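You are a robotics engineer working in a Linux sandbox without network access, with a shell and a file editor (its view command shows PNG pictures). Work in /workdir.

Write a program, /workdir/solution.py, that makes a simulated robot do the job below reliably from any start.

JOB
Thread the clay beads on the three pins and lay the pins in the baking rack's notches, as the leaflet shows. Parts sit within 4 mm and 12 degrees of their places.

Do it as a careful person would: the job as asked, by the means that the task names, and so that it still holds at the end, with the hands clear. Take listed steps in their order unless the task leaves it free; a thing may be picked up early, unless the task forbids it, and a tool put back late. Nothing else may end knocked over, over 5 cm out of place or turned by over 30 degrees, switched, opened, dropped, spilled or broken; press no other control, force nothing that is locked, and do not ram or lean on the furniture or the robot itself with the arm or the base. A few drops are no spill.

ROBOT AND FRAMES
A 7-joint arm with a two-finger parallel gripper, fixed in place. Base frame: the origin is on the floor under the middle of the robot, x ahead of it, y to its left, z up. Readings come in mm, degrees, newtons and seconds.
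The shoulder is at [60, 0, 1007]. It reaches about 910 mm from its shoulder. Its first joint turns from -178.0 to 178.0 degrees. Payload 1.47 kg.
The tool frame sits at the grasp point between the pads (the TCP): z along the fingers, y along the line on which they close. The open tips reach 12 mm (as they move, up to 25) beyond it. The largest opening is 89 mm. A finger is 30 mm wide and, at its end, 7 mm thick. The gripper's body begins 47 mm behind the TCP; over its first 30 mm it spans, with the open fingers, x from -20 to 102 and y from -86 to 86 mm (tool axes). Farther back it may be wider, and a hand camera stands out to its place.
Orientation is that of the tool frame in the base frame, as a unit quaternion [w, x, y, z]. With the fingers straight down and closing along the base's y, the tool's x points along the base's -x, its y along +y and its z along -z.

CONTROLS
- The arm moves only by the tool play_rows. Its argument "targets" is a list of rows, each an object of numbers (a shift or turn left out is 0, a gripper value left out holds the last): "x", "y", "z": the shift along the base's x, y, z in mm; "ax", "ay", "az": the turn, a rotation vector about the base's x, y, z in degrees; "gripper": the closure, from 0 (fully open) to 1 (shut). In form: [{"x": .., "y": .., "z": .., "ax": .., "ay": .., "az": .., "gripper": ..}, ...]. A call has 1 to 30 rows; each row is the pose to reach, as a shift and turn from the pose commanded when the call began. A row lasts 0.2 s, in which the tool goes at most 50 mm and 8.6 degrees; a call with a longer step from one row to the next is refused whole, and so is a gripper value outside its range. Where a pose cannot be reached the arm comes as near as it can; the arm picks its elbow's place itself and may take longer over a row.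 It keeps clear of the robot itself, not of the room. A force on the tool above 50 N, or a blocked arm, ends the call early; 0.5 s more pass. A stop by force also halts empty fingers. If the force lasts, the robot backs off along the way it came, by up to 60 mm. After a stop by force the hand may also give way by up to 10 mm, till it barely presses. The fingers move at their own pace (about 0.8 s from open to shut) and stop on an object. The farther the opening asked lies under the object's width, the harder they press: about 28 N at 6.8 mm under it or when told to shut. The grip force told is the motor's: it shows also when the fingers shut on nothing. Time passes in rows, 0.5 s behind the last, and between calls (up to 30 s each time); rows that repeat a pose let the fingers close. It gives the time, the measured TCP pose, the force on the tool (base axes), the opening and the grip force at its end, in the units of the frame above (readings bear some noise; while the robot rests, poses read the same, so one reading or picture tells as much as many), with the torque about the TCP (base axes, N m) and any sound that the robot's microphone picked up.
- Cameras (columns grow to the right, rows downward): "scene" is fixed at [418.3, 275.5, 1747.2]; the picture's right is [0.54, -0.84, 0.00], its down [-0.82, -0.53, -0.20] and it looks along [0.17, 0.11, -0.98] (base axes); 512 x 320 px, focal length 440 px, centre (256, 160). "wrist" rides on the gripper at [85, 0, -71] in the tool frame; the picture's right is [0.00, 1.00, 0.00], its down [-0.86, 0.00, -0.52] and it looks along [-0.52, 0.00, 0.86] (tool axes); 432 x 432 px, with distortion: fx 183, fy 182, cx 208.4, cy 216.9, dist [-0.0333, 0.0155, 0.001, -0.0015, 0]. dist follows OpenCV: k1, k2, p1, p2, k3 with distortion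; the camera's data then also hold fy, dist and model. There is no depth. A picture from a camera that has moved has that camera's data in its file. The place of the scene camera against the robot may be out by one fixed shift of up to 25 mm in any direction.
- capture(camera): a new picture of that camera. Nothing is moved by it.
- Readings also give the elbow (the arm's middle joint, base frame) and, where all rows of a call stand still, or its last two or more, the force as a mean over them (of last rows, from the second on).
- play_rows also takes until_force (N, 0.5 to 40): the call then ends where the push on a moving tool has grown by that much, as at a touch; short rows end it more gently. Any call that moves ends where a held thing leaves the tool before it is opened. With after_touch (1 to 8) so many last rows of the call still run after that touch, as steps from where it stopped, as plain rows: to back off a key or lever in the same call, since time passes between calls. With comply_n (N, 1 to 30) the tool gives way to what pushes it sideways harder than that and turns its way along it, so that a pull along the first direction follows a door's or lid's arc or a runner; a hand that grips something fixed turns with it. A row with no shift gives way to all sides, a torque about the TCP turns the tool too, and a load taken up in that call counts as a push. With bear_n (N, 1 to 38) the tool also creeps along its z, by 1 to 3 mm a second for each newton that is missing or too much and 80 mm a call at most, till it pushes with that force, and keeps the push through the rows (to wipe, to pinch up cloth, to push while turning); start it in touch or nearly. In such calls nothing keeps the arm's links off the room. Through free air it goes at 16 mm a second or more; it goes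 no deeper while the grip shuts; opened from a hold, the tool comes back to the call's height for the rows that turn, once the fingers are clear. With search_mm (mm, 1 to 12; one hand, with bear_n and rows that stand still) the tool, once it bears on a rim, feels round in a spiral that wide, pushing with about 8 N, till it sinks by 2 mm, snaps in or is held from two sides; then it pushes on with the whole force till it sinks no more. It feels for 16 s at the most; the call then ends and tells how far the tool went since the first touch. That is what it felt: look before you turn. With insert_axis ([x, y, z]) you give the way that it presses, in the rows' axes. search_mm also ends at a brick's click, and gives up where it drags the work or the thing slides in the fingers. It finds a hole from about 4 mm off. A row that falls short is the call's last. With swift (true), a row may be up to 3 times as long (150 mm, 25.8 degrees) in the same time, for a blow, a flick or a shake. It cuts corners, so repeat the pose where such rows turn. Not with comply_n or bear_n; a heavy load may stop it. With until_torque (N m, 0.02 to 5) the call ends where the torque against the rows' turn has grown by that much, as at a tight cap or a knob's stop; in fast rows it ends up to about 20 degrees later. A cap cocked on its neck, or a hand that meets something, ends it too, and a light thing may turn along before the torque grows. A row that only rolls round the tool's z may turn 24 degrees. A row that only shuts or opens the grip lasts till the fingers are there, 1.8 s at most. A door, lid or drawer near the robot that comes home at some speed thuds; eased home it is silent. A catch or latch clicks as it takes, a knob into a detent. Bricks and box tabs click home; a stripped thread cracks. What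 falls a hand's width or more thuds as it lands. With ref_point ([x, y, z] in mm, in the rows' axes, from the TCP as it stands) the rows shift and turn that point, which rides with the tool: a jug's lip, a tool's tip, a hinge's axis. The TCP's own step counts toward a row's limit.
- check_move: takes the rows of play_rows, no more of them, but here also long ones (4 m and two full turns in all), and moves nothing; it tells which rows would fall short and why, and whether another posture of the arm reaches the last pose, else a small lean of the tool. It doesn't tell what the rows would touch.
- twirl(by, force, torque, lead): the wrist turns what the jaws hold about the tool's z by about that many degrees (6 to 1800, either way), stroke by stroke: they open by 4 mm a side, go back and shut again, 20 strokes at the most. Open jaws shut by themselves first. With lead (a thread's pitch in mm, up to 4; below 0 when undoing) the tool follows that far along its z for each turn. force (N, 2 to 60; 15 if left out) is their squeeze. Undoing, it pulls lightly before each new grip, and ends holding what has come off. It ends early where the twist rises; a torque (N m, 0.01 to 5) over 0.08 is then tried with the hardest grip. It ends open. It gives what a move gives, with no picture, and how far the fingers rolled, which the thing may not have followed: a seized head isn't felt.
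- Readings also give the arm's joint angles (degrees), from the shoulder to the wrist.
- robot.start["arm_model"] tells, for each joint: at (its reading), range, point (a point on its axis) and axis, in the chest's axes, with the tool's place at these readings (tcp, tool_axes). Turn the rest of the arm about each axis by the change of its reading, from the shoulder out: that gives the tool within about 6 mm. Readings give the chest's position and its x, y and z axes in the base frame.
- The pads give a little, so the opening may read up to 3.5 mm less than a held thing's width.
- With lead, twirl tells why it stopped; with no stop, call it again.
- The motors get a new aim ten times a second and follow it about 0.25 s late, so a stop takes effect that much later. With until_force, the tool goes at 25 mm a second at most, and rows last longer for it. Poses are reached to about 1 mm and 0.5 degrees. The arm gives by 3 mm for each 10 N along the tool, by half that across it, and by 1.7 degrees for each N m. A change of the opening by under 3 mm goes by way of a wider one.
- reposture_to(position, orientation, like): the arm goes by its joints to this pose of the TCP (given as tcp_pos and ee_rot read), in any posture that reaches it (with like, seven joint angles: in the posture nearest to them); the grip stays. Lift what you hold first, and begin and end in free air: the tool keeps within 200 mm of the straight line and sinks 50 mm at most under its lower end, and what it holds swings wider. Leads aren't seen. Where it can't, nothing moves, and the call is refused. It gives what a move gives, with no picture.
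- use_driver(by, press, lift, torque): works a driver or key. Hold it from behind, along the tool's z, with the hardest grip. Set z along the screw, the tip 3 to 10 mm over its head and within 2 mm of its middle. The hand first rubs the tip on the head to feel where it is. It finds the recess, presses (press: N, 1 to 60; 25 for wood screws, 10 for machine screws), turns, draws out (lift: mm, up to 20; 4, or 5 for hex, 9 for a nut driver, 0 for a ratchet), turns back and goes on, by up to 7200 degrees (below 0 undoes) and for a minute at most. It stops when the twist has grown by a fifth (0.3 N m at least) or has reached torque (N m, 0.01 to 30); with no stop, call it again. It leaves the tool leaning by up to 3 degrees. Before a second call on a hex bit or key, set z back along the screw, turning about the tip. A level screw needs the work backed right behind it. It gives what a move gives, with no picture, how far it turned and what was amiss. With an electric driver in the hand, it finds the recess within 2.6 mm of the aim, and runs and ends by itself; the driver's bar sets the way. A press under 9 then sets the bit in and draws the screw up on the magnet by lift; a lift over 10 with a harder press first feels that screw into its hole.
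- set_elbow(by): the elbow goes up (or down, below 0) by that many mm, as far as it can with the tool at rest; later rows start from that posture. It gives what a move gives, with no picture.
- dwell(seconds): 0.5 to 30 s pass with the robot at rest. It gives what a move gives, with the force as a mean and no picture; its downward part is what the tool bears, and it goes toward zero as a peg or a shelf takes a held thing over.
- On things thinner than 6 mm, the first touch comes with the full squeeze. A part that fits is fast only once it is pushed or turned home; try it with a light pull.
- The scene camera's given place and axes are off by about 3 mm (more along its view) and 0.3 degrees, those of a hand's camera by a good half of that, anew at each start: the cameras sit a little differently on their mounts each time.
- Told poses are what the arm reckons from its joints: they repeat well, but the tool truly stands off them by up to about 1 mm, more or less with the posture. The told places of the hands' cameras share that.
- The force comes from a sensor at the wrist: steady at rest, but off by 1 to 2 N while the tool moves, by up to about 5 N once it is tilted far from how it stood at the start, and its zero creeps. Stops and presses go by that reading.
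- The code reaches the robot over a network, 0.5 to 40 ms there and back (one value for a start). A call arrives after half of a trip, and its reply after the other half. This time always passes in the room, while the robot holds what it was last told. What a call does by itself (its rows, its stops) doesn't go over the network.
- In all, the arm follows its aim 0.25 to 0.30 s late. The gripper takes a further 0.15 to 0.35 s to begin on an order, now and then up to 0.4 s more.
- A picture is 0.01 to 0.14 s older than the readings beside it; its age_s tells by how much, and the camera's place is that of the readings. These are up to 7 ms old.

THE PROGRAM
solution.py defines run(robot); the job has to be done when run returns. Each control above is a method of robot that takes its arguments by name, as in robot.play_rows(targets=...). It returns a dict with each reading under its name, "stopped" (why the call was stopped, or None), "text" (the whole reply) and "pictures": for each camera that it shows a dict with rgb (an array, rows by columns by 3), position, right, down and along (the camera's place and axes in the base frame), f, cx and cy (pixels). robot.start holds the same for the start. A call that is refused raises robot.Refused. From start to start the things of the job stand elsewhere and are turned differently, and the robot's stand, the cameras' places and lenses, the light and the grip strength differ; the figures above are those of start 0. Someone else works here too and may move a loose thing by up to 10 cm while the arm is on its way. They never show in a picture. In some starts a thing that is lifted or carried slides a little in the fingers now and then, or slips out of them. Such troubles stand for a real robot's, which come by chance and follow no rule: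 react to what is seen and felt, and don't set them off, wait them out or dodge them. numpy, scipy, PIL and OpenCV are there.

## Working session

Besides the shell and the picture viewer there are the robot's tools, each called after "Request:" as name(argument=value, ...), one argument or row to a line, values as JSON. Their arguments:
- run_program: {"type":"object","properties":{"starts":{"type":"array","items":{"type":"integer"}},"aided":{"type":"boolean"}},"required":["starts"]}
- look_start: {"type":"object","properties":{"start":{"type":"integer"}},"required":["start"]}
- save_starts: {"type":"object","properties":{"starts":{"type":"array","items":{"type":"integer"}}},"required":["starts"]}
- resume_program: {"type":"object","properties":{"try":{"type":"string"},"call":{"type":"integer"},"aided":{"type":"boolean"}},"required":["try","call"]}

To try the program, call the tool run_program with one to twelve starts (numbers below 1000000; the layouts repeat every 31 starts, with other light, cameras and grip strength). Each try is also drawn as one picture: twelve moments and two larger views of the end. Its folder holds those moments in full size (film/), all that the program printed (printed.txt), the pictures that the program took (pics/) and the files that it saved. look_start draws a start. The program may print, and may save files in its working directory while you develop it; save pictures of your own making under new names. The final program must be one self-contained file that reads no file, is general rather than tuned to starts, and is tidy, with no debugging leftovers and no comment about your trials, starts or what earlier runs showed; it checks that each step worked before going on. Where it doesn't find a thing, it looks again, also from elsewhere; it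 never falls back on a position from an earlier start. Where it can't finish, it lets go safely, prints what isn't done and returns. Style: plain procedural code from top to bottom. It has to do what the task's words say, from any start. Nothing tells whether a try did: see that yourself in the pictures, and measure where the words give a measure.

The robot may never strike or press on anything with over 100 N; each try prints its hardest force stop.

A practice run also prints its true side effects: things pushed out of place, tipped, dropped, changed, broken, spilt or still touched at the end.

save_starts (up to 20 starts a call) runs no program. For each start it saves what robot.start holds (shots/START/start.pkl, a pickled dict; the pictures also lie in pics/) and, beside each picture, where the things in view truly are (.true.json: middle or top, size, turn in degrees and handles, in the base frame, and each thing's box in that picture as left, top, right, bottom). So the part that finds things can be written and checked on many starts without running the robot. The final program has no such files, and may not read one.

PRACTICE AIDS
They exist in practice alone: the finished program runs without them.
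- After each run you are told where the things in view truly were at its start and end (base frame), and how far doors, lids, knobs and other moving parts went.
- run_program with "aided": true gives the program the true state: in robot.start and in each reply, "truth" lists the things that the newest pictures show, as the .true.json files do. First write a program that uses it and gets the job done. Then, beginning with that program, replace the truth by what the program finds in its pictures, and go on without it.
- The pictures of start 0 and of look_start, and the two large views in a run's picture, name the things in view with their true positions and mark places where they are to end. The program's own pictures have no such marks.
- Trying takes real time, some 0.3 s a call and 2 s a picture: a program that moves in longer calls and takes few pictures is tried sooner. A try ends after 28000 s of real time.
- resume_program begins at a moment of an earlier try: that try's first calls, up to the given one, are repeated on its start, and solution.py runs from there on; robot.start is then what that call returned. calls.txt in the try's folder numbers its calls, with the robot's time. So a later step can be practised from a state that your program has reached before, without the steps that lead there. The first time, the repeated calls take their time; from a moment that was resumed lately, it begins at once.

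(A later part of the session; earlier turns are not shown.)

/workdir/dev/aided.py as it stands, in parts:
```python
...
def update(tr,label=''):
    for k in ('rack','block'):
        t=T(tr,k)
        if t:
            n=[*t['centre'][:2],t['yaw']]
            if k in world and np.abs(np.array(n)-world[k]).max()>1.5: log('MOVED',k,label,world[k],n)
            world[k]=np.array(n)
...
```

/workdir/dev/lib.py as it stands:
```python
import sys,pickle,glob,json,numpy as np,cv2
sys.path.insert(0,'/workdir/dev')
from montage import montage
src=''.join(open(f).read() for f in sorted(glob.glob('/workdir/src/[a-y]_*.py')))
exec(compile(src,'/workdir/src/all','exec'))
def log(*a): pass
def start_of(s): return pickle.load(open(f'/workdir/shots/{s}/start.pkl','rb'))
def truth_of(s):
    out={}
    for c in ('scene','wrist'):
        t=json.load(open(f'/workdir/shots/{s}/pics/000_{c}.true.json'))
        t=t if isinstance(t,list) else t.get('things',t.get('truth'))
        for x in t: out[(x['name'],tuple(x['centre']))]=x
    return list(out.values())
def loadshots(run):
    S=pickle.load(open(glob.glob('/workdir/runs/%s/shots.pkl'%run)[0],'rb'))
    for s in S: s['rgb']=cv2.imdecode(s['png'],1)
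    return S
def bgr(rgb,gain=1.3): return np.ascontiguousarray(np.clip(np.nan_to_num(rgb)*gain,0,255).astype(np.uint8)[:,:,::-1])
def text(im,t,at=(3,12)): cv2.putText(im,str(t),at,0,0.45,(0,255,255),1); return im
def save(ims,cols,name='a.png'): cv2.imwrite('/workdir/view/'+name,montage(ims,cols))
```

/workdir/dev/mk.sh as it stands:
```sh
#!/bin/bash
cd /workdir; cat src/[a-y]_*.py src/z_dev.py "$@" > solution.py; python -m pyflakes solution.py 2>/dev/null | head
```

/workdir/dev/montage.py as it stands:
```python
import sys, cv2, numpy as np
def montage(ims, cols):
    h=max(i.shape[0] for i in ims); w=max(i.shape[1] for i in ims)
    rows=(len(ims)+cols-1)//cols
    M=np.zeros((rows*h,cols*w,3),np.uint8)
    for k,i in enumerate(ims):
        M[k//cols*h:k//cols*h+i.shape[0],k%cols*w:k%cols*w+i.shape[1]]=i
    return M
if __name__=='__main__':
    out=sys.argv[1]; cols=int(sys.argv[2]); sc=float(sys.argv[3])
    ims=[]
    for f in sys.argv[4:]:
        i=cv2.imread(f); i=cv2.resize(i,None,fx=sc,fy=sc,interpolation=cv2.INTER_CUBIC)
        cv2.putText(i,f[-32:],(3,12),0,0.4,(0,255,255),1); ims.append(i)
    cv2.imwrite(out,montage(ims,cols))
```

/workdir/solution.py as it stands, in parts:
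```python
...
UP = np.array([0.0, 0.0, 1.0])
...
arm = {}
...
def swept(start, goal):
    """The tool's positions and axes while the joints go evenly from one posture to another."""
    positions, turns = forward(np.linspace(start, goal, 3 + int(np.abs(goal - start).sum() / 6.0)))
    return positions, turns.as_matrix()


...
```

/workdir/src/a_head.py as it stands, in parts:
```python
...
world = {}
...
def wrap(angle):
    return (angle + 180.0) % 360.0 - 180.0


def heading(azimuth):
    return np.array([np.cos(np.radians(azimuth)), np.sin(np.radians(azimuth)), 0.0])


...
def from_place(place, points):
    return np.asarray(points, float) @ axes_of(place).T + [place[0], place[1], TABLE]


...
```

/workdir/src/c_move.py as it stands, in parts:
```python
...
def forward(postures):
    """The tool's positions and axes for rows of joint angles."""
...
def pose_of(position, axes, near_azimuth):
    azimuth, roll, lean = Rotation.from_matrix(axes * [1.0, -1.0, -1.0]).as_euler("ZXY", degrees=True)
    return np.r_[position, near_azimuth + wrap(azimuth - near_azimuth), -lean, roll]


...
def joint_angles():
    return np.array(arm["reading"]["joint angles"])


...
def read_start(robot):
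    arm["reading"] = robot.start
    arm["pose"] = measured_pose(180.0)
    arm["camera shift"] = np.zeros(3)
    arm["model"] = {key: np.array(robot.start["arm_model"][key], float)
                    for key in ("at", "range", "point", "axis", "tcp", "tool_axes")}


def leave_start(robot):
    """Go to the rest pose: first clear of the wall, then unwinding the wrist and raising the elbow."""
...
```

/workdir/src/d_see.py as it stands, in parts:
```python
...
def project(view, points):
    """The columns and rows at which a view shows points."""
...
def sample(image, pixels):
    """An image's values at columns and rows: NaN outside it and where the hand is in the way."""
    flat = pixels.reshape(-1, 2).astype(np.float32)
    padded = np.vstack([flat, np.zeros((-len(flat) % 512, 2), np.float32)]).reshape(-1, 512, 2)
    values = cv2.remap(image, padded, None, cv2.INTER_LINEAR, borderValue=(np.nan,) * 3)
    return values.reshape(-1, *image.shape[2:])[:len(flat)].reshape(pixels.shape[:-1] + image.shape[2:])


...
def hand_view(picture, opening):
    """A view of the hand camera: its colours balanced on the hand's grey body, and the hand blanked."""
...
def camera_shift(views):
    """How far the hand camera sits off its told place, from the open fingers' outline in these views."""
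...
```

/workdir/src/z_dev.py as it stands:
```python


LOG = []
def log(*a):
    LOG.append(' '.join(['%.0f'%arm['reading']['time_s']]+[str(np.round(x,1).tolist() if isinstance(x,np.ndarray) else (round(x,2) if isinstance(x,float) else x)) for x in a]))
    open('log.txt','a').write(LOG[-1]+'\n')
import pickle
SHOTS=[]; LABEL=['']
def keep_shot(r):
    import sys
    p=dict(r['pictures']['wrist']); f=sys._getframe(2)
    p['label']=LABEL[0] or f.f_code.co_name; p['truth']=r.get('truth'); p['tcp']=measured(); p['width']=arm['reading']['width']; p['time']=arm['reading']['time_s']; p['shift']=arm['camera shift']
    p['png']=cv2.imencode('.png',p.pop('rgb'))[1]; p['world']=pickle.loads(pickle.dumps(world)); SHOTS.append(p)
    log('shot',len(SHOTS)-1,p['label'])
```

View /workdir/view/a.png

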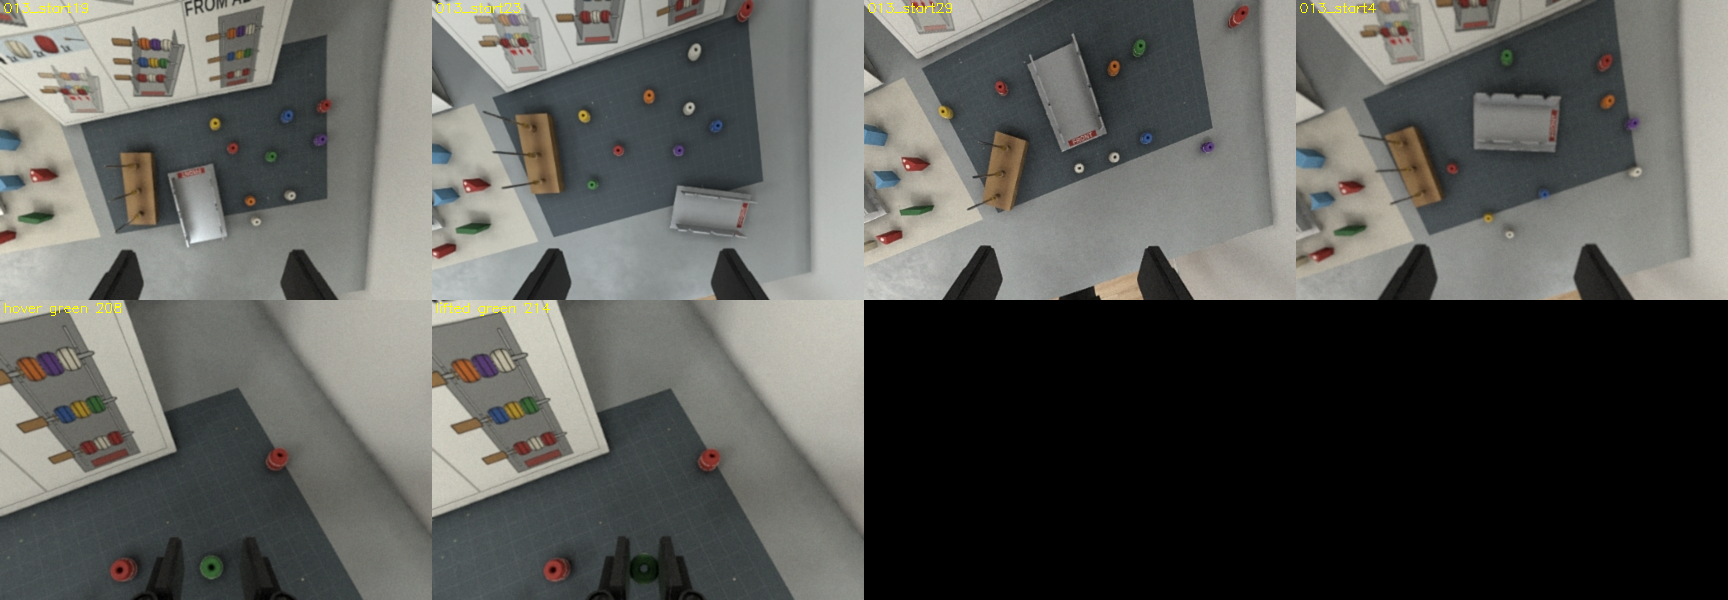

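```bash
cd /workdir && ls runs/013_start19; grep -nE " 21[4-9]\.| 22[0-4]\." runs/013_start19/calls.txt | cut -c1-420; grep -A16 SHORT runs/013_start19/log.txt | tail -12 | cut -c1-200; echo; grep -h -A1 settle runs/013*/log.txt | grep -v "^--" | cut -c1-190 | head -40
```

```text
calls.txt
film
film.png
log.txt
pics
printed.txt
shots.pkl
solution.py
164:164 214.4 s play_rows
165:165 214.4 s capture
166:166 216.8 s reposture_to
167:167 218.3 s dwell
168:168 220.1 s reposture_to
169:169 221.7 s dwell
170:170 224.4 s reposture_to
222 at [570.3, -13.7, 944.8, -25.7, 28.6, 3.5] [0.1, 1.1, -0.7, 0.1, 0.3, 0.1] [4.0, -5.0, -4.0, 137.0, -26.0, 22.0, 48.0] [0.5, -0.1, 0.4] 19.6 
222 leg [31.0, -7.0, 1.0, 133.0, -58.0, 48.0, 103.0]
224 at [523.3, 143.7, 980.0, -33.1, 45.0, 0.0] [0.5, -1.0, 0.1, -0.2, -0.2, 0.0] [29.0, -8.0, 2.0, 134.0, -58.0, 48.0, 102.0] [0.8, 0.0, 0.5] 19.6 
224 leg [30.0, -3.0, 0.0, 136.0, -65.0, 44.0, 111.0]
226 at [523.3, 143.7, 931.3, -33.1, 45.0, 0.0] [0.3, -0.0, 0.7, -0.2, -0.3, 0.1] [28.0, -3.0, 2.0, 136.0, -64.0, 44.0, 111.0] [0.8, 0.0, 0.5] 19.6 
226 shot 45 side green
226 HELD side [-9.8, -0.7, 18.4] 1 [529.0, 141.0, 912.0] 19.6
228 at [470.1, 62.0, 931.3, -33.1, 45.0, 0.0] [-0.5, 0.2, -0.3, -0.2, -0.3, 0.1] [26.0, -20.0, -5.0, 153.0, -70.0, 39.0, 108.0] [0.8, -0.3, 0.7] 19.6 
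228 shot 46 side green
229 at [555.1, 64.9, 922.3, -33.1, 45.0, 0.0] [0.1, -0.1, 0.2, 0.1, 0.3, -0.2] [23.0, -3.0, -7.0, 138.0, -73.0, 34.0, 108.0] [0.6, 0.1, 0.4] 19.6 
229 shot 47 above green
229 HELD above [-10.1, -0.9, 19.0] 2 [561.0, 62.0, 902.0] 19.6

66 settle [-2.3, -1.7, 0.1, -0.3, -0.0, -0.0]
68 at [473.5, -358.2, 980.0, -40.9, 45.0, -0.0] [1.4, 1.6, 0.2, 0.1, 0.1, -0.4] [-40.0, -4.0, -1.0, 142.0, -6.0, -3.0, 5.0] [1.6, 1.0, -0.8] 20.0 
17 settle [-0.9, -1.5, -1.0, -0.1, 0.0, -0.1]
19 at [596.6, -238.1, 963.2, -23.9, 11.0, 0.0] [0.3, 0.1, 0.0, -0.1, 0.0, 0.1] [-23.0, 15.0, -1.0, 102.0, 0.0, 52.0, -0.0] [0.0, 0.0, 0.4] 88.8 
123 settle [-0.0, 1.7, 1.3, -0.0, 0.1, -0.2]
124 at [595.9, 176.5, 979.4, 10.2, 44.1, 10.1] [-0.2, 0.3, 0.3, -0.2, -0.0, -0.2] [26.0, -1.0, -5.0, 138.0, 18.0, -2.0, -3.0] [0.5, 0.0, 0.4] 3.6 
217 settle [-3.1, -5.6, -0.9, -0.7, -0.1, 0.5]
218 SHORT [574.5, -219.2, 980.0, -23.1, 45.0, 0.0] [-42.1, -81.9, 0.2, -8.6, 0.0, 0.7] [-20.0, -2.0, -11.0, 139.0, 7.0, -3.0, -7.0] [-11.5, -24.4, 0.3] 19.6 
220 settle [-0.4, 2.2, -1.6, 0.3, 0.2, -0.1]
222 at [570.3, -13.7, 944.8, -25.7, 28.6, 3.5] [0.1, 1.1, -0.7, 0.1, 0.3, 0.1] [4.0, -5.0, -4.0, 137.0, -26.0, 22.0, 48.0] [0.5, -0.1, 0.4] 19.6 
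317 settle [0.2, 0.7, 2.1, 0.0, 0.1, -0.0]
318 at [618.2, -48.7, 967.2, -9.2, 48.7, -0.6] [-0.2, 0.5, 0.4, 0.1, 0.1, 0.1] [-28.0, 2.0, 14.0, 129.0, -92.0, -3.0, 88.0] [0.6, 0.1, 0.8] 20.4 
70 settle [-0.2, -2.3, 0.1, -0.3, 0.0, -0.2]
71 at [620.1, -374.2, 980.0, -74.1, 45.0, 0.0] [0.1, -0.1, -0.1, -0.1, 0.1, -0.2] [-26.0, 22.0, -1.0, 99.0, -55.0, 39.0, 85.0] [0.1, 0.3, 0.1] 37.6 
162 settle [-1.0, -1.7, -0.5, -0.1, -0.2, 0.1]
164 at [631.8, -219.3, 920.0, -71.5, 45.0, 0.0] [0.2, 0.1, 0.4, 0.2, 0.0, 0.2] [-10.0, 19.0, -2.0, 110.0, -62.0, 43.0, 105.0] [-0.2, 0.1, 0.1] 38.4 
287 settle [0.6, -0.2, 1.4, -0.0, 0.2, -0.0]
288 at [631.6, -265.0, 795.3, -24.9, 45.0, 0.0] [0.2, 0.1, 0.4, 0.1, 0.1, 0.0] [-24.0, 36.0, -1.0, 125.0, -2.0, -26.0, 2.0] [-0.8, 0.3, 0.1] 38.0 
18 settle [0.8, 1.5, 0.1, -0.1, 0.2, -0.1]
19 at [603.6, -284.2, 963.2, -27.6, 11.0, 0.0] [0.8, 1.6, 0.1, -0.1, 0.2, -0.1] [-26.0, 20.0, -2.0, 96.0, 0.0, 54.0, -0.0] [-0.3, 0.4, 0.2] 88.8 
16 settle [1.3, 1.1, 0.7, 0.0, 0.1, -0.0]
18 at [655.5, -377.4, 963.2, -32.4, 11.0, 0.0] [1.3, 1.1, 0.6, 0.1, 0.1, 0.1] [-32.0, 41.0, -1.0, 62.0, 1.0, 66.0, -0.0] [0.0, 0.1, 0.2] 88.8 
19 settle [0.2, 1.4, 0.9, -0.0, -0.1, -0.0]
21 at [472.4, -368.4, 963.2, -41.8, 11.0, 0.0] [0.9, 1.8, 0.6, -0.0, 0.1, -0.1] [-36.0, 8.0, -6.0, 111.0, 1.0, 50.0, -1.0] [-0.1, 0.1, 0.2] 88.8 
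239 settle [-0.4, -2.9, 0.5, -0.5, 0.3, -0.1]
240 at [639.3, -62.5, 971.3, -6.1, 42.5, -0.1] [-0.2, -0.6, 0.4, -0.1, 0.2, 0.2] [-8.0, 3.0, 1.0, 134.0, -0.0, 1.0, 0.0] [-0.2, -0.8, -0.5] 3.6 
15 settle [1.0, -1.2, 0.1, -0.3, 0.0, 0.2]
16 at [406.9, -54.8, 963.2, -9.0, 11.0, 0.0] [0.9, -1.2, 0.1, -0.3, 0.0, 0.2] [-9.0, -32.0, -0.0, 150.0, -0.0, 51.0, 0.0] [0.1, 0.1, 0.0] 88.7 
21 settle [0.7, 2.3, 1.3, -0.1, -0.1, 0.2]
22 at [604.8, -330.3, 963.2, -31.2, 11.0, 0.0] [0.7, 2.3, 1.0, -0.1, -0.1, 0.2] [-30.0, 24.0, -1.0, 88.0, 1.0, 57.0, -0.0] [0.0, -0.1, -0.1] 88.7 
181 settle [-0.6, 0.5, -1.3, 0.2, -0.4, -0.0]
183 at [519.2, 57.4, 844.0, -17.3, 25.0, 7.1] [-0.1, -0.3, 0.6, 0.2, 0.1, 0.0] [-2.0, 1.0, 5.0, 149.0, -32.0, 5.0, 54.0] [-0.1, 0.0, -0.2] 20.4 
```

```bash
cd /workdir
cat > dev/legs.py <<'E'
exec(open('/workdir/dev/lib.py').read())
import re,ast
np.set_printoptions(suppress=True,precision=0,linewidth=200)
st=start_of(0); arm['reading']=st
arm["model"] = {key: np.array(st["arm_model"][key], float) for key in ("at", "range", "point", "axis", "tcp", "tool_axes")}
rows=[]
for f in sorted(sum([glob.glob('/workdir/runs/%s*/log.txt'%a) for a in sys.argv[1:]],[])):
    q=None;w=88;want=None
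    for l in open(f):
        L=[np.array(ast.literal_eval(x)) for x in re.findall(r'\[[^\]]*\]',l)] if re.match(r'\d+ (at|SHORT|leg|grip) ',l) else []
        k=l.split()[1]
        if k=='leg': want=L[0]
        elif k=='grip': hold=float(l.split()[4])>5
        elif k=='REFUSED' and want is not None: rows.append((f,'refused',q,want,None,hold)); want=None
        elif k in('at','SHORT'):
            if want is not None: rows.append((f,'div' if np.abs(L[2]-want).max()>25 else 'ok',q,want,L[2],hold)); want=None
            if q is None: hold=False
            q=L[2]
def feats(a,b):
    P,A=swept(a,b); line=np.linspace(P[0],P[-1],30)
    up=np.einsum('kji,j->ki',A,UP)
    ang=lambda u,v: np.degrees(np.arccos(np.clip(u@v,-1,1)))
    return np.array([np.linalg.norm(P[:,None]-line,axis=-1).min(1).max(),line[:,2].min()-P[:,2].min(),ang(up,up[0]).max(),ang(up[-1],up[0]),np.abs(b-a).max()])
if __name__=='__main__':
    print(len(rows),{k:sum(r[1]==k for r in rows) for k in('ok','div','refused')})
    for r in rows:
        if r[1]=='div': print(r[0][14:25],r[1],r[2],r[3],r[4],r[5],feats(r[2],r[3]))
    for kind in ('ok','refused'):
        F=np.array([feats(r[2],r[3]) for r in rows if r[1]==kind and r[5]]); print(kind,'held: tilt-end',np.sort(F[:,2]-F[:,3])[::-1][:40].round())
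    for r in rows:
        if r[1]=='refused':
            f=feats(r[2],r[3])
            if f[2]-f[3]<12 or not r[5]: print(r[0][14:25],r[2],r[3],r[5],f)
E
python dev/legs.py 013 011
```

```text
620 {'ok': 568, 'div': 16, 'refused': 36}
011_start0/ div [ 140.   10. -104.  104.    9.   79.   -8.] [41. -1.  0. 97. -0. 85. -0.] [ 68.  -2. -25.  97.  -1.  85.   1.] False [ 21.  21.   5.   1. 104.]
011_start0/ div [ 50.  -2.  -8. 140.  -0.  38.   0.] [ 60.  36.   0. 137.  -0. -73.  -0.] [ 36.  40.  27. 137.   0. -73. -17.] False [ 69.   8.  76.  76. 111.]
011_start0/ div [ 47.  -2.  -4. 140.  -0.  38.   0.] [ 57.  39.   0. 129.  -0. -68.  -0.] [ 81.  43. -28. 128.  -1. -68.  19.] False [ 57.   5.  76.  76. 106.]
011_start0/ div [ 42.  -2.   0. 140.   0.  37.   0.] [ 55.  43.   0. 119.  -0. -62.  -0.] [ 32.  48.  30. 119.   2. -63. -23.] False [49.  1. 75. 75. 99.]
013_start12 div [-15. -12.  -1. 155.  -0.  26.   1.] [-10.  33.  -0. 145.  -0. -78.   0.] [ 18.  38. -30. 144.  -0. -78.  18.] False [ 38.   0.  69.  69. 104.]
013_start12 div [-15. -12.  -1. 155.  -0.  27.   0.] [ -8.  41.  -0. 124.  -0. -65.   0.] [ 17.  46. -31. 124.  -2. -65.  22.] False [27.  0. 70. 70. 92.]
013_start19 div [ 25.   4.   0. 128. -65.  43. 108.] [ -54.    1.   -1.  130. -120.  -50.   69.] [ -18.    1.  -37.  130. -119.  -50.   68.] False [113.   0.   3.   1.  93.]
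013_start19 div [-10. -14.   3. 156.   2.  27.  -1.] [  5.  13.   0. 161.  -0. -74.  -0.] [-54.  27.  64. 160.   6. -74. -25.] False [ 57.   0.  69.  69. 101.]
013_start22 div [ -8.   3.  -3. 138.   0.  29.   0.] [  7.  14.   0. 158.   0. -73.  -0.] [-56.  34.  69. 158.   8. -74. -33.] False [ 64.   0.  71.  71. 102.]
013_start22 div [  3.   3. -14. 138.   1.  28.  -0.] [  6.  19.   0. 148.   0. -68.  -0.] [-49.  37.  63. 148.   8. -70. -35.] False [60.  0. 70. 70. 96.]
013_start23 div [-34. -11.  -2. 154.  -1.  27.   0.] [  6.  30.  -0. 158.   0. -88.   0.] [ 38.  35. -32. 158.   1. -88.  18.] False [ 94.   6.  70.  70. 115.]
013_start23 div [-34. -11.  -2. 153.  -1.  27.   0.] [  5.  32.   0. 150.   0. -82.  -0.] [ 39.  38. -37. 150.  -0. -82.  23.] False [ 92.   3.  69.  69. 109.]
013_start29 div [-21.  22.  -0. 111.  -0.  36.   0.] [ -6.  -5.   0. 166.   0. -60.  -0.] [ 78. -26. -74. 164.  17. -64. -31.] False [47.  0. 68. 68. 96.]
013_start29 div [-21.  22.  -0. 110.   0.  36.  -0.] [ -9.   1.  -0. 157.   0. -59.  -0.] [ 66.  61. -99. 153. -27. -73.  71.] False [46.  0. 69. 69. 95.]
013_start4/ div [-21.  15.   0. 121.   0.  32.   0.] [ 21.   8.   0. 154.  38. -71. -11.] [  95.   81. -102.  160.  -17.  -51.   88.] False [ 93.   0.  73.  73. 103.]
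013_start4/ div [  95.   81. -102.  160.  -17.  -51.   88.] [ 28.  37. -10. 150.  34. -87.   9.] [ 94.  94. -74. 159.  11. -52.  92.] False [81. 77. 15.  1. 92.]
ok held: tilt-end [17. 16. 16. 15. 15. 14. 14. 14. 14. 14. 14. 14. 14. 14. 14. 14. 13. 13. 13. 13. 13. 13. 13. 13. 13. 13. 12. 12. 12. 12. 12. 12. 12. 11. 11. 11. 11. 11. 10. 10.]
refused held: tilt-end [21. 20. 20. 18. 16. 16. 15. 14. 13. 13. 12. 10.  8.  8.  7.  7.  7.  4.  0.  0.  0.  0.  0.  0.  0.  0.  0.  0.  0.  0.  0.  0. -0. -0.]
011_start19 [ -42.   -9.    2.  134. -123.  -24.  104.] [ 34. -11.   1. 144. -64.  46. 113.] True [99.  0.  9.  1. 76.]
011_start19 [ -42.   -9.    2.  134. -123.  -24.  104.] [ 30. -18.   1. 152. -69.  36. 107.] True [86.  0.  7.  1. 72.]
011_start29 [-32.  25.   0.  96.  52.  30. -74.] [ 33.  19.   1. 116. 119. -52. -61.] True [122.   0.  12.   0.  82.]
011_start4/ [ 22.   6.  -1. 157.  36. -71. -10.] [  1.   2.   0. 115.   0.  53.  -0.] True [ 92.  15.  75.  75. 124.]
011_start6/ [-38.  10.  -0. 116.  60.  27. -83.] [ 26.  24.   1. 108. 120. -52. -65.] True [103.   0.   9.   1.  79.]
013_start19 [ -42.   -9.    2.  135. -120.  -24.  101.] [ 34. -11.   1. 144. -64.  46. 113.] True [95.  0.  8.  0. 76.]
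013_start19 [ -42.   -9.    2.  135. -120.  -24.  101.] [ -4. -10.   2. 140. -92.  11. 107.] True [24.  0.  7.  7. 38.]
013_start19 [ 33.  -7.   1. 166.  45. -64. -15.] [  9.   5.   0. 109.   0.  61.   0.] True [101.  14.  75.  75. 125.]
013_start19 [ -50.    0.   -5.  130. -120.  -50.   69.] [ 26.   5.   0. 127. -65.  43. 108.] True [115.   0.   4.   0.  93.]
013_start19 [  5.  20.   0. 152.   0. -73.  -0.] [  5.   4.   0. 102.   0.  70.  -0.] True [ 93.  31.  77.  77. 143.]
013_start22 [ -33.   48.   -4.   81. -122.  -35.   91.] [ 27.  -1.   0. 133. -57.  42. 102.] True [149.   0.  11.   1.  77.]
013_start22 [ -33.   48.   -4.   81. -122.  -35.   91.] [ -3.  23.  -2. 107. -89.   3.  97.] True [36.  0. 11. 11. 38.]
013_start22 [  5.  -7.   2. 161.  -0. -49.   0.] [  7.   9.   0. 103.  -0.  68.   0.] True [ 54.  19.  75.  75. 117.]
013_start22 [  6.   6.   0. 152.  -0. -58.   0.] [  7.   5.   0. 109.  -0.  61.   0.] True [ 78.  22.  75.  75. 119.]
013_start22 [-14.  -6.   0. 175.   1. -35.  -0.] [  5.   4.   0. 145. -31.   4.  52.] True [ 8.  1. 21. 21. 52.]
013_start23 [  6.   2.  -0. 157.  -0. -58.   0.] [  6.   5.   0. 109.  -0.  61.   0.] True [ 67.  23.  74.  74. 119.]
013_start23 [ -3.   9.  -1. 155.   1. -28.   0.] [ 11.   9.  -0. 138. -32.   7.  53.] True [ 9.  3. 18. 18. 53.]
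013_start29 [-32.  30.   0.  97.  61.  26. -84.] [ 33.  19.   1. 116. 119. -52. -61.] True [109.   0.   8.   1.  78.]
013_start29 [ -6.   1.  -1. 158.  -0. -59.   0.] [ -6.   5.  -0. 109.  -0.  61.   0.] True [ 65.  22.  75.  75. 120.]
013_start29 [ -8.  23.  -1. 148.  -0. -71.   0.] [ -9.   4.  -0. 102.   0.  70.   0.] True [ 81.  25.  76.  76. 141.]
013_start4/ [-21.   4.   1. 104.  -0.  62.   0.] [ 26.   2.   0. 164.  42. -74. -10.] False [142.  44.  75.  75. 136.]
013_start4/ [ -9.   3.  10. 134.  12.  -6.   3.] [ 26.   2.   0. 164.  42. -74. -10.] False [29.  0. 38. 38. 68.]
013_start4/ [ 20.   6.   0. 157.  36. -71. -10.] [  1.   2.   0. 115.   0.  53.  -0.] True [ 89.  15.  75.  75. 124.]
013_start4/ [-28.   6.  -2. 160.  -1. -31.   0.] [ -3.   5.  -1. 143. -33.   6.  54.] True [19.  3. 20. 20. 54.]
013_start4/ [-14.  -3.   0. 171.  -1. -33.   0.] [  3.   1.   0. 149. -33.   5.  54.] True [ 7.  1. 21. 21. 54.]
013_start4/ [ -2.   1.   5. 149. -32.   5.  54.] [ 21.   5.   0. 127. -65.  43. 108.] True [15.  0. 22. 22. 54.]
```

```bash
cd /workdir && cat > dev/t11.py <<'E'
def run(robot):
    read_start(robot)
    world.update(mat=np.array([622,-196,0.]),laid=[],beads=[],standing={})
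    leave_start(robot)
    def go(q,like=None):
        q=np.array(q,float); P,T=forward(q[None]); x,y,z,w=T.as_quat()[0]
        try: arm['reading']=robot.reposture_to(position=P[0].tolist(),orientation=[float(v) for v in (w,x,y,z)],like=(q if like is None else np.array(like,float)).tolist())
        except robot.Refused as e: print(q,'refused'); return
        print(q.astype(int).tolist(),'->',np.round(joint_angles()).astype(int).tolist(),arm['reading']['time_s'])
    base=[-10,-15,0,130,0,45,0]
    go(base)
    P,T=forward(np.array([base],float)); pose=pose_of(P[0],T.as_matrix()[0],0)
    for q in ([10,-16,-20,130,-8,45,8],[35,-22,-45,130,-22,42,20],base): go(q)
    far=np.array([-10,15,0,145,0,-70,0.]); b=np.array(base,float)
    for n in (1,2,3,1):
        print('n',n)
        for k in range(n): go(b+(far-b)*(k+1)/n)
        go((b+far)/2+[0,0,0,0,0,-10,0]); go(b)
E
dev/mk.sh dev/t11.py
```

```text
(no output)
```

Request:
run_program(
  starts=[4],
)

```text
start 4: the program ran to its end; ended at 57 s after 24 calls; force stops 0; side effects: none; picture: runs/014_start4/film.png
truly, at the start (base frame, mm): steel baking rack middle [632.0, -218.0, 763.0], turned -21.0 degrees; baking pin middle [566.0, 9.0, 818.0], turned -93.0 degrees; red clay bead middle [593.0, -65.0, 750.0], turned 28.0 degrees; white clay bead middle [414.0, -131.0, 750.0], turned -133.0 degrees; red clay bead middle [679.0, -407.0, 750.0], turned 90.0 degrees; baking pin middle [616.0, 6.0, 818.0], turned -93.0 degrees; blue clay bead middle [477.0, -233.0, 750.0], turned 148.0 degrees; yellow clay bead middle [466.0, -99.0, 750.0], turned 144.0 degrees; green clay bead middle [744.0, -237.0, 750.0], turned 73.0 degrees; baking pin middle [666.0, 4.0, 818.0], turned -93.0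 degrees; orange clay bead middle [613.0, -400.0, 750.0], turned 14.0 degrees; purple clay bead middle [558.0, -441.0, 750.0], turned 56.0 degrees; white clay bead middle [461.0, -432.0, 750.0], turned -142.0 degrees; drilled pin block middle [616.0, 6.0, 754.0], turned -93.0 degrees; dark green clay log middle [541.0, 209.0, 760.0], turned -110.0 degrees; medium red clay log middle [625.0, 158.0, 760.0], turned 40.0 degrees
truly, at the end (base frame, mm): steel baking rack middle [632.0, -218.0, 763.0], turned -21.0 degrees; baking pin middle [566.0, 9.0, 818.0], turned -93.0 degrees; red clay bead middle [593.0, -65.0, 750.0], turned 28.0 degrees; white clay bead middle [414.0, -131.0, 750.0], turned -133.0 degrees; red clay bead middle [679.0, -407.0, 750.0], turned 90.0 degrees; baking pin middle [616.0, 6.0, 818.0], turned -93.0 degrees; blue clay bead middle [477.0, -233.0, 750.0], turned 148.0 degrees; yellow clay bead middle [466.0, -99.0, 750.0], turned 144.0 degrees; green clay bead middle [744.0, -237.0, 750.0], turned 73.0 degrees; baking pin middle [666.0, 4.0, 818.0], turned -93.0 degrees; orange clay bead middle [613.0, -400.0, 750.0], turned 14.0 degrees; purple clay bead middle [558.0, -441.0, 750.0], turned 56.0 degrees; white clay bead middle [461.0, -432.0, 750.0], turned -142.0 degrees; drilled pin block middle [616.0, 6.0, 754.0], turned -93.0 degrees; medium red clay log middle [625.0, 158.0, 760.0], turned 40.0 degrees; dark green clay log middle [541.0, 209.0, 760.0], turned -110.0 degrees
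[-10, -15, 0, 130, 0, 45, 0] -> [-10, -15, 0, 130, 0, 45, 0] 13.3
[10, -16, -20, 130, -8, 45, 8] -> [10, -16, -20, 130, -8, 45, 8] 14.4
[35, -22, -45, 130, -22, 42, 20] -> [32, -21, -43, 130, -20, 42, 19] 15.6
[-10, -15, 0, 130, 0, 45, 0] -> [-10, -15, 0, 130, 0, 45, 0] 17.1
n 1
[-10, 15, 0, 145, 0, -70, 0] -> [55, 84, -98, 143, -10, -78, 90] 21.2
[-10, 0, 0, 137, 0, -22, 0] -> [-3, 0, -7, 138, 0, -23, 0] 24.2
[-10, -15, 0, 130, 0, 45, 0] -> [-7, -15, -3, 130, -1, 45, 1] 26.4
n 2
[-10, 0, 0, 137, 0, -12, 0] -> [-8, 0, -2, 137, -1, -12, 1] 28.2
[-10, 15, 0, 145, 0, -70, 0] -> [55, 84, -98, 142, -10, -78, 90] 31.6
[-10, 0, 0, 137, 0, -22, 0] -> [0, 0, -10, 137, 1, -22, -1] 34.9
[-10, -15, 0, 130, 0, 45, 0] -> [-9, -15, -1, 130, 0, 45, 0] 37.0
n 3
[-10, -5, 0, 135, 0, 6, 0] -> [-9, -5, -1, 135, -1, 7, 1] 38.4
[-10, 5, 0, 140, 0, -31, 0] -> [-9, 5, -1, 140, -1, -31, 1] 39.9
[-10, 15, 0, 145, 0, -70, 0] -> [55, 84, -98, 143, -10, -77, 91] 43.4
[-10, 0, 0, 137, 0, -22, 0] -> [7, 0, -16, 138, 1, -23, 0] 46.4
[-10, -15, 0, 130, 0, 45, 0] -> [-9, -15, -1, 130, 0, 45, 0] 48.5
n 1
[-10, 15, 0, 145, 0, -70, 0] -> [55, 84, -98, 143, -10, -78, 90] 52.2
[-10, 0, 0, 137, 0, -22, 0] -> [-1, 0, -9, 138, 1, -22, -1] 55.2
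[-10, -15, 0, 130, 0, 45, 0] -> [-9, -15, -1, 130, 0, 45, 0] 57.3
```

```bash
cd /workdir && for r in 013_start22 013_start29; do awk '/try lay/{p=1} /shot .* pinover/{p=0; n++; if(n==2) exit} p' runs/$r/log.txt | grep -E " (leg|at|REFUSED|grip|no route) " | sed -E 's/^[0-9]+ at \[[^]]*\] \[[^]]*\] (\[[^]]*\]).*/   = \1/; s/^[0-9]+ //; s/\.0//g; s/REFUSED.*/REFUSED/; s/^grip.*/grip/' | tr '\n' ' ' | sed 's/leg/\nleg/g; s/, /,/g'; echo; done
```

```text
no route [508.4,56.9,915.7,7.2,80,0] True 
leg [-4,-8,-0,127,-0,50,0]    = [-4,-8,0,127,-0,50,0] 
leg [7,3,0,168,0,-66,-0]    = [5,2,2,168,0,-66,0] 
leg [7,23,0,164,0,-82,-0]    = [6,22,2,164,0,-82,-1] grip    = [6,31,2,154,-0,-80,-1] grip    = [5,11,2,160,0,-66,-0] 
leg [7,-7,0,161,-0,-49,0]    = [5,-7,2,161,-0,-49,0] 
leg [7,9,0,103,-0,68,0] REFUSED 
leg [6,1,1,132,-0,10,0]    = [5,1,2,132,0,10,-0] 
leg [7,9,0,103,-0,68,0]    = [5,9,2,103,-1,68,1] 
leg [1,14,0,124,-21,46,-70]    = [-2,14,3,124,-22,46,-69] 
leg [7,14,0,158,0,-73,-0]    = [-56,34,69,158,8,-74,-33] 
leg [7,31,0,154,0,-85,-0]    = [6,31,0,154,-0,-85,-0] grip    = [6,39,0,142,-0,-81,-0] grip    = [6,22,0,150,-0,-72,-0] 
leg [6,6,0,152,-0,-57,-0]    = [6,6,0,152,-0,-58,0] 
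leg [7,5,0,109,-0,61,0] REFUSED 
leg [6,5,0,130,-0,2,0]    = [5,6,1,130,-0,1,-0] 
leg [7,5,0,109,-0,61,0]    = [5,5,1,109,0,61,-0] 
leg [-1,21,0,113,-14,47,-78]    = [-2,22,0,112,-14,48,-78] 
no route [488.1,-22.2,915.7,-3,80,0] True 
leg [-3,-20,-0,173,0,-48,-0]    = [-4,-20,2,173,0,-48,0] 
leg [-3,22,-0,168,0,-86,0]    = [-4,22,2,168,0,-86,-1] grip    = [-4,31,2,158,0,-83,-1] grip    = [-4,9,2,165,0,-69,-0] 
leg [-3,-12,0,166,0,-49,-0]    = [-4,-12,1,166,0,-49,0] 
leg [-3,9,-0,103,0,68,0]    = [-5,9,2,103,-0,68,0] 
leg [-31,41,-0,60,21,75,52]    = [-31,41,0,60,21,75,52] 
leg [-30,58,-0,54,23,64,48]    = [-30,58,1,54,22,64,49] 
leg [-6,-5,0,166,0,-60,-0]    = [78,-26,-74,164,17,-64,-31] 
leg [-6,30,-0,159,0,-89,0]    = [-6,30,-0,159,-0,-89,0] grip    = [-6,38,-0,148,-0,-86,0] grip    = [-6,19,-0,156,-0,-75,0] 
leg [-6,1,-0,158,0,-59,-0]    = [-6,1,-1,158,-0,-59,0] 
leg [-6,5,-0,109,-0,61,0] REFUSED 
leg [-6,3,-0,133,-0,1,0]    = [-8,3,1,134,-0,1,0] 
leg [-6,5,-0,109,-0,61,0]    = [-7,5,1,109,-0,61,0] 
leg [-29,44,-0,60,9,81,59]    = [-28,44,-1,60,10,81,59] 
leg [-29,57,-0,52,9,76,59]    = [-28,57,-1,52,10,76,58] 
```

```bash
cd /workdir && cat > /tmp/l2.py <<'E'
import sys; sys.argv=['x','013','011']
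__name__='m'
exec(open('/workdir/dev/legs.py').read())
out=[]
for r in rows:
    q=r[3]
    if q[5]<-45 and abs(q[4])<45 and r[1]!='refused':
        P,T=forward(np.array([r[2],q])); A=T.as_matrix(); p=pose_of(P[1],A[1],0)
        out.append((round(q[5]),r[1],q[1:].astype(int).tolist(),'r',round(np.hypot(p[0]-60,p[1])),'z',round(p[2]),'lean',round(p[4]),'from J6',int(r[2][5]),'z',round(P[0][2]),r[5]))
for o in sorted(out,key=lambda o:(o[1],o[0]))[:70]:
    if o[1]=='div' or o[10]>-30: print(*o[1:])
P,T=forward(np.array([[-10,15,0,145,0,-70,0.]])); print(pose_of(P[0],T.as_matrix()[0],0))
E
python /tmp/l2.py
```

```text
div [30, 0, 158, 0, -88, 0] r 477 z 917 lean 80 from J6 27 z 848 False
div [37, -10, 150, 34, -87, 9] r 491 z 916 lean 85 from J6 -51 z 1038 False
div [32, 0, 150, 0, -82, 0] r 521 z 915 lean 80 from J6 27 z 855 False
div [33, 0, 145, 0, -78, 0] r 549 z 917 lean 80 from J6 26 z 850 False
div [13, 0, 161, 0, -74, 0] r 486 z 980 lean 80 from J6 27 z 854 False
div [36, 0, 137, 0, -73, 0] r 589 z 915 lean 80 from J6 38 z 858 False
div [14, 0, 158, 0, -73, 0] r 502 z 987 lean 81 from J6 29 z 850 False
div [8, 0, 154, 38, -71, -11] r 494 z 1043 lean 85 from J6 32 z 858 False
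div [39, 0, 129, 0, -68, 0] r 628 z 915 lean 80 from J6 38 z 858 False
div [19, 0, 148, 0, -68, 0] r 553 z 987 lean 81 from J6 28 z 852 False
div [41, 0, 124, 0, -65, 0] r 651 z 915 lean 80 from J6 27 z 848 False
div [43, 0, 119, 0, -62, 0] r 674 z 916 lean 80 from J6 37 z 860 False
div [-5, 0, 166, 0, -60, 0] r 468 z 1032 lean 79 from J6 36 z 854 False
div [1, 0, 157, 0, -59, 0] r 513 z 1047 lean 81 from J6 36 z 862 False
ok [1, 0, 171, 0, -67, 0] r 440 z 980 lean 75 from J6 27 z 854 False
ok [3, 0, 168, 0, -66, 0] r 456 z 980 lean 75 from J6 50 z 978 False
ok [32, 0, 136, 0, -63, 0] r 605 z 918 lean 75 from J6 27 z 854 False
ok [-13, 0, 167, 0, -49, 0] r 463 z 1040 lean 75 from J6 42 z 867 False
ok [-20, 0, 173, 0, -48, 0] r 431 z 1040 lean 75 from J6 36 z 852 False
[ 614.  -98. 1057.  -10.   90.   -0.]
```

```bash
cd /workdir
cat >> dev/lib.py <<'E'
np.set_printoptions(suppress=True,precision=1,linewidth=200)
arm['camera shift']=np.zeros(3)
def V(s): return hand_view(s,s['width'])
def T(tr,name,near=None):
    c=[t for t in tr if name in t['name']]
    if near is not None: c.sort(key=lambda t:np.linalg.norm(np.array(t['centre'])-near))
    return c[0] if c else None
def runs(*pats): return [d.split('/')[-1] for p in pats for d in sorted(glob.glob('/workdir/runs/'+p+'*')) if glob.glob(d+'/shots.pkl')]
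def calibrate(S):
    arm['camera shift']=np.zeros(3); arm['camera shift']=camera_shift([V(s) for s in S if s['width']>87][:6]); return arm['camera shift']
E
python - <<'E'
exec(open('dev/lib.py').read())
C={}
ring=np.array([5.5*heading(a) for a in range(0,360,30)])
for r in runs('008','011','013'):
    S=loadshots(r); print(r,calibrate(S),end='; ')
    for s in S[::2]:
        v=V(s); med=np.nanmedian(v['rgb'],axis=(0,1)); body=np.median(v['whole'][-45:-5,130:-130])
        for t in s['truth']:
            c=np.array(t['centre'])
            if 'clay bead' in t['name'] and c[2]<752 and t['tilt']<5:
                d=c-v['position']
                if -d[2]/np.linalg.norm(d)<0.75: continue
                a=sample(v['rgb'],project(v,c+UP*10+ring)); h=sample(v['rgb'],project(v,c+UP*10))
                if np.isfinite(a).all(): C.setdefault(t['name'].split()[0],[]).append(np.r_[np.median(a,0),h.max()/np.median(a,0).max()])
            if 'block' in t['name']:
                a=sample(v['rgb'],project(v,from_place([*c[:2],t['yaw']],[(x,y,28) for x in(-20,20) for y in(-25,25)])))
                if np.isfinite(a).all(): C.setdefault('wood',[]).append(np.r_[np.median(a,0),1])
            if 'rack' in t['name'] and s['label'] in('survey','rack'):
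                a=sample(v['rgb'],project(v,from_place([*c[:2],t['yaw']],[(x,y,6) for x in(-20,20) for y in(-25,25)])))
                if np.isfinite(a).all(): C.setdefault('steel',[]).append(np.r_[np.median(a,0),1])
        m=s['world']['mat']
        for k,p in (('mat',(-100,-120,0)),('table',(-210,0,0))):
            a=sample(v['rgb'],project(v,from_place(m,p)+ring*4))
            if np.isfinite(a).all() and r[:3]=='013': C.setdefault(k,[]).append(np.r_[np.median(a,0),1])
print()
for k,a in C.items():
    a=np.array(a,np.float32); h=cv2.cvtColor(a[None,:,:3].copy(),cv2.COLOR_RGB2HSV)[0]
    if k=='red': h[:,0]=wrap(h[:,0])
    q=lambda x:np.percentile(x,[1,10,50,90,99]).round().astype(int).tolist()
    print(k,len(a),'H',q(h[:,0]),'S',q(h[:,1]*100),'V',q(h[:,2]),'hole',q(a[:,3]*100),'R-B%',q(100*np.log(a[:,0]/a[:,2])))
E
```

```text
008_start0 [-2.2  0.3  1.6]; 008_start2 [-0.2 -0.2  0.9]; 008_start6 [ 0.  -0.   0.6]; 008_start9 [-2.8  1.7  2.3]; 011_start0 [-2.3  0.3  1.6]; 011_start19 [-1.5 -2.1  5.2]; 011_start22 [-0.5 -1.3  0.5]; 011_start29 [-2.1  1.9  2.4]; 011_start4 [-3.5 -0.6  3.1]; 011_start6 [0.1 0.  0.6]; 013_start12 [-0.2  2.6  0.2]; 013_start19 [-1.5 -2.2  5.3]; 013_start22 [-0.5 -1.3  0.5]; 013_start23 [-3.6 -0.2  6.5]; 013_start29 [-2.1  1.9  2.5]; 013_start4 [-3.5 -0.6  3.1]; 
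red 234 H [-1, 1, 3, 3, 5] S [27, 44, 55, 60, 63] V [60, 84, 103, 129, 141] hole [15, 42, 72, 107, 166] R-B% [32, 57, 80, 92, 99]
white 135 H [32, 36, 42, 48, 58] S [3, 5, 7, 8, 9] V [101, 110, 133, 156, 190] hole [20, 27, 65, 105, 134] R-B% [3, 5, 7, 9, 9]
blue 70 H [217, 218, 219, 221, 223] S [37, 49, 53, 57, 59] V [65, 74, 100, 121, 138] hole [8, 33, 68, 102, 134] R-B% [-89, -85, -76, -67, -47]
yellow 89 H [43, 44, 45, 46, 49] S [43, 52, 61, 67, 70] V [96, 111, 131, 148, 165] hole [28, 39, 68, 96, 122] R-B% [57, 74, 95, 112, 121]
green 71 H [114, 116, 118, 123, 132] S [29, 32, 37, 41, 43] V [58, 70, 82, 102, 111] hole [10, 28, 57, 88, 129] R-B% [-8, -2, 1, 4, 6]
orange 31 H [21, 23, 25, 27, 34] S [28, 51, 63, 66, 67] V [87, 102, 117, 131, 182] hole [43, 52, 79, 109, 124] R-B% [33, 71, 99, 108, 110]
wood 204 H [26, 30, 31, 33, 36] S [35, 39, 43, 45, 48] V [91, 96, 112, 130, 144] hole [100, 100, 100, 100, 100] R-B% [44, 50, 57, 61, 66]
steel 49 H [7, 21, 209, 291, 348] S [0, 1, 2, 3, 5] V [68, 89, 103, 120, 138] hole [100, 100, 100, 100, 100] R-B% [-5, -4, -1, 1, 3]
purple 42 H [257, 262, 266, 268, 270] S [29, 35, 41, 46, 48] V [65, 71, 93, 124, 140] hole [26, 37, 64, 100, 114] R-B% [-31, -30, -26, -24, -19]
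mat 165 H [124, 196, 201, 206, 210] S [8, 11, 13, 14, 16] V [49, 52, 60, 66, 71] hole [100, 100, 100, 100, 100] R-B% [-18, -16, -14, -12, -1]
table 126 H [42, 120, 175, 219, 306] S [0, 1, 2, 3, 6] V [92, 99, 110, 120, 129] hole [100, 100, 100, 100, 100] R-B% [-6, -2, -1, 0, 1]
```

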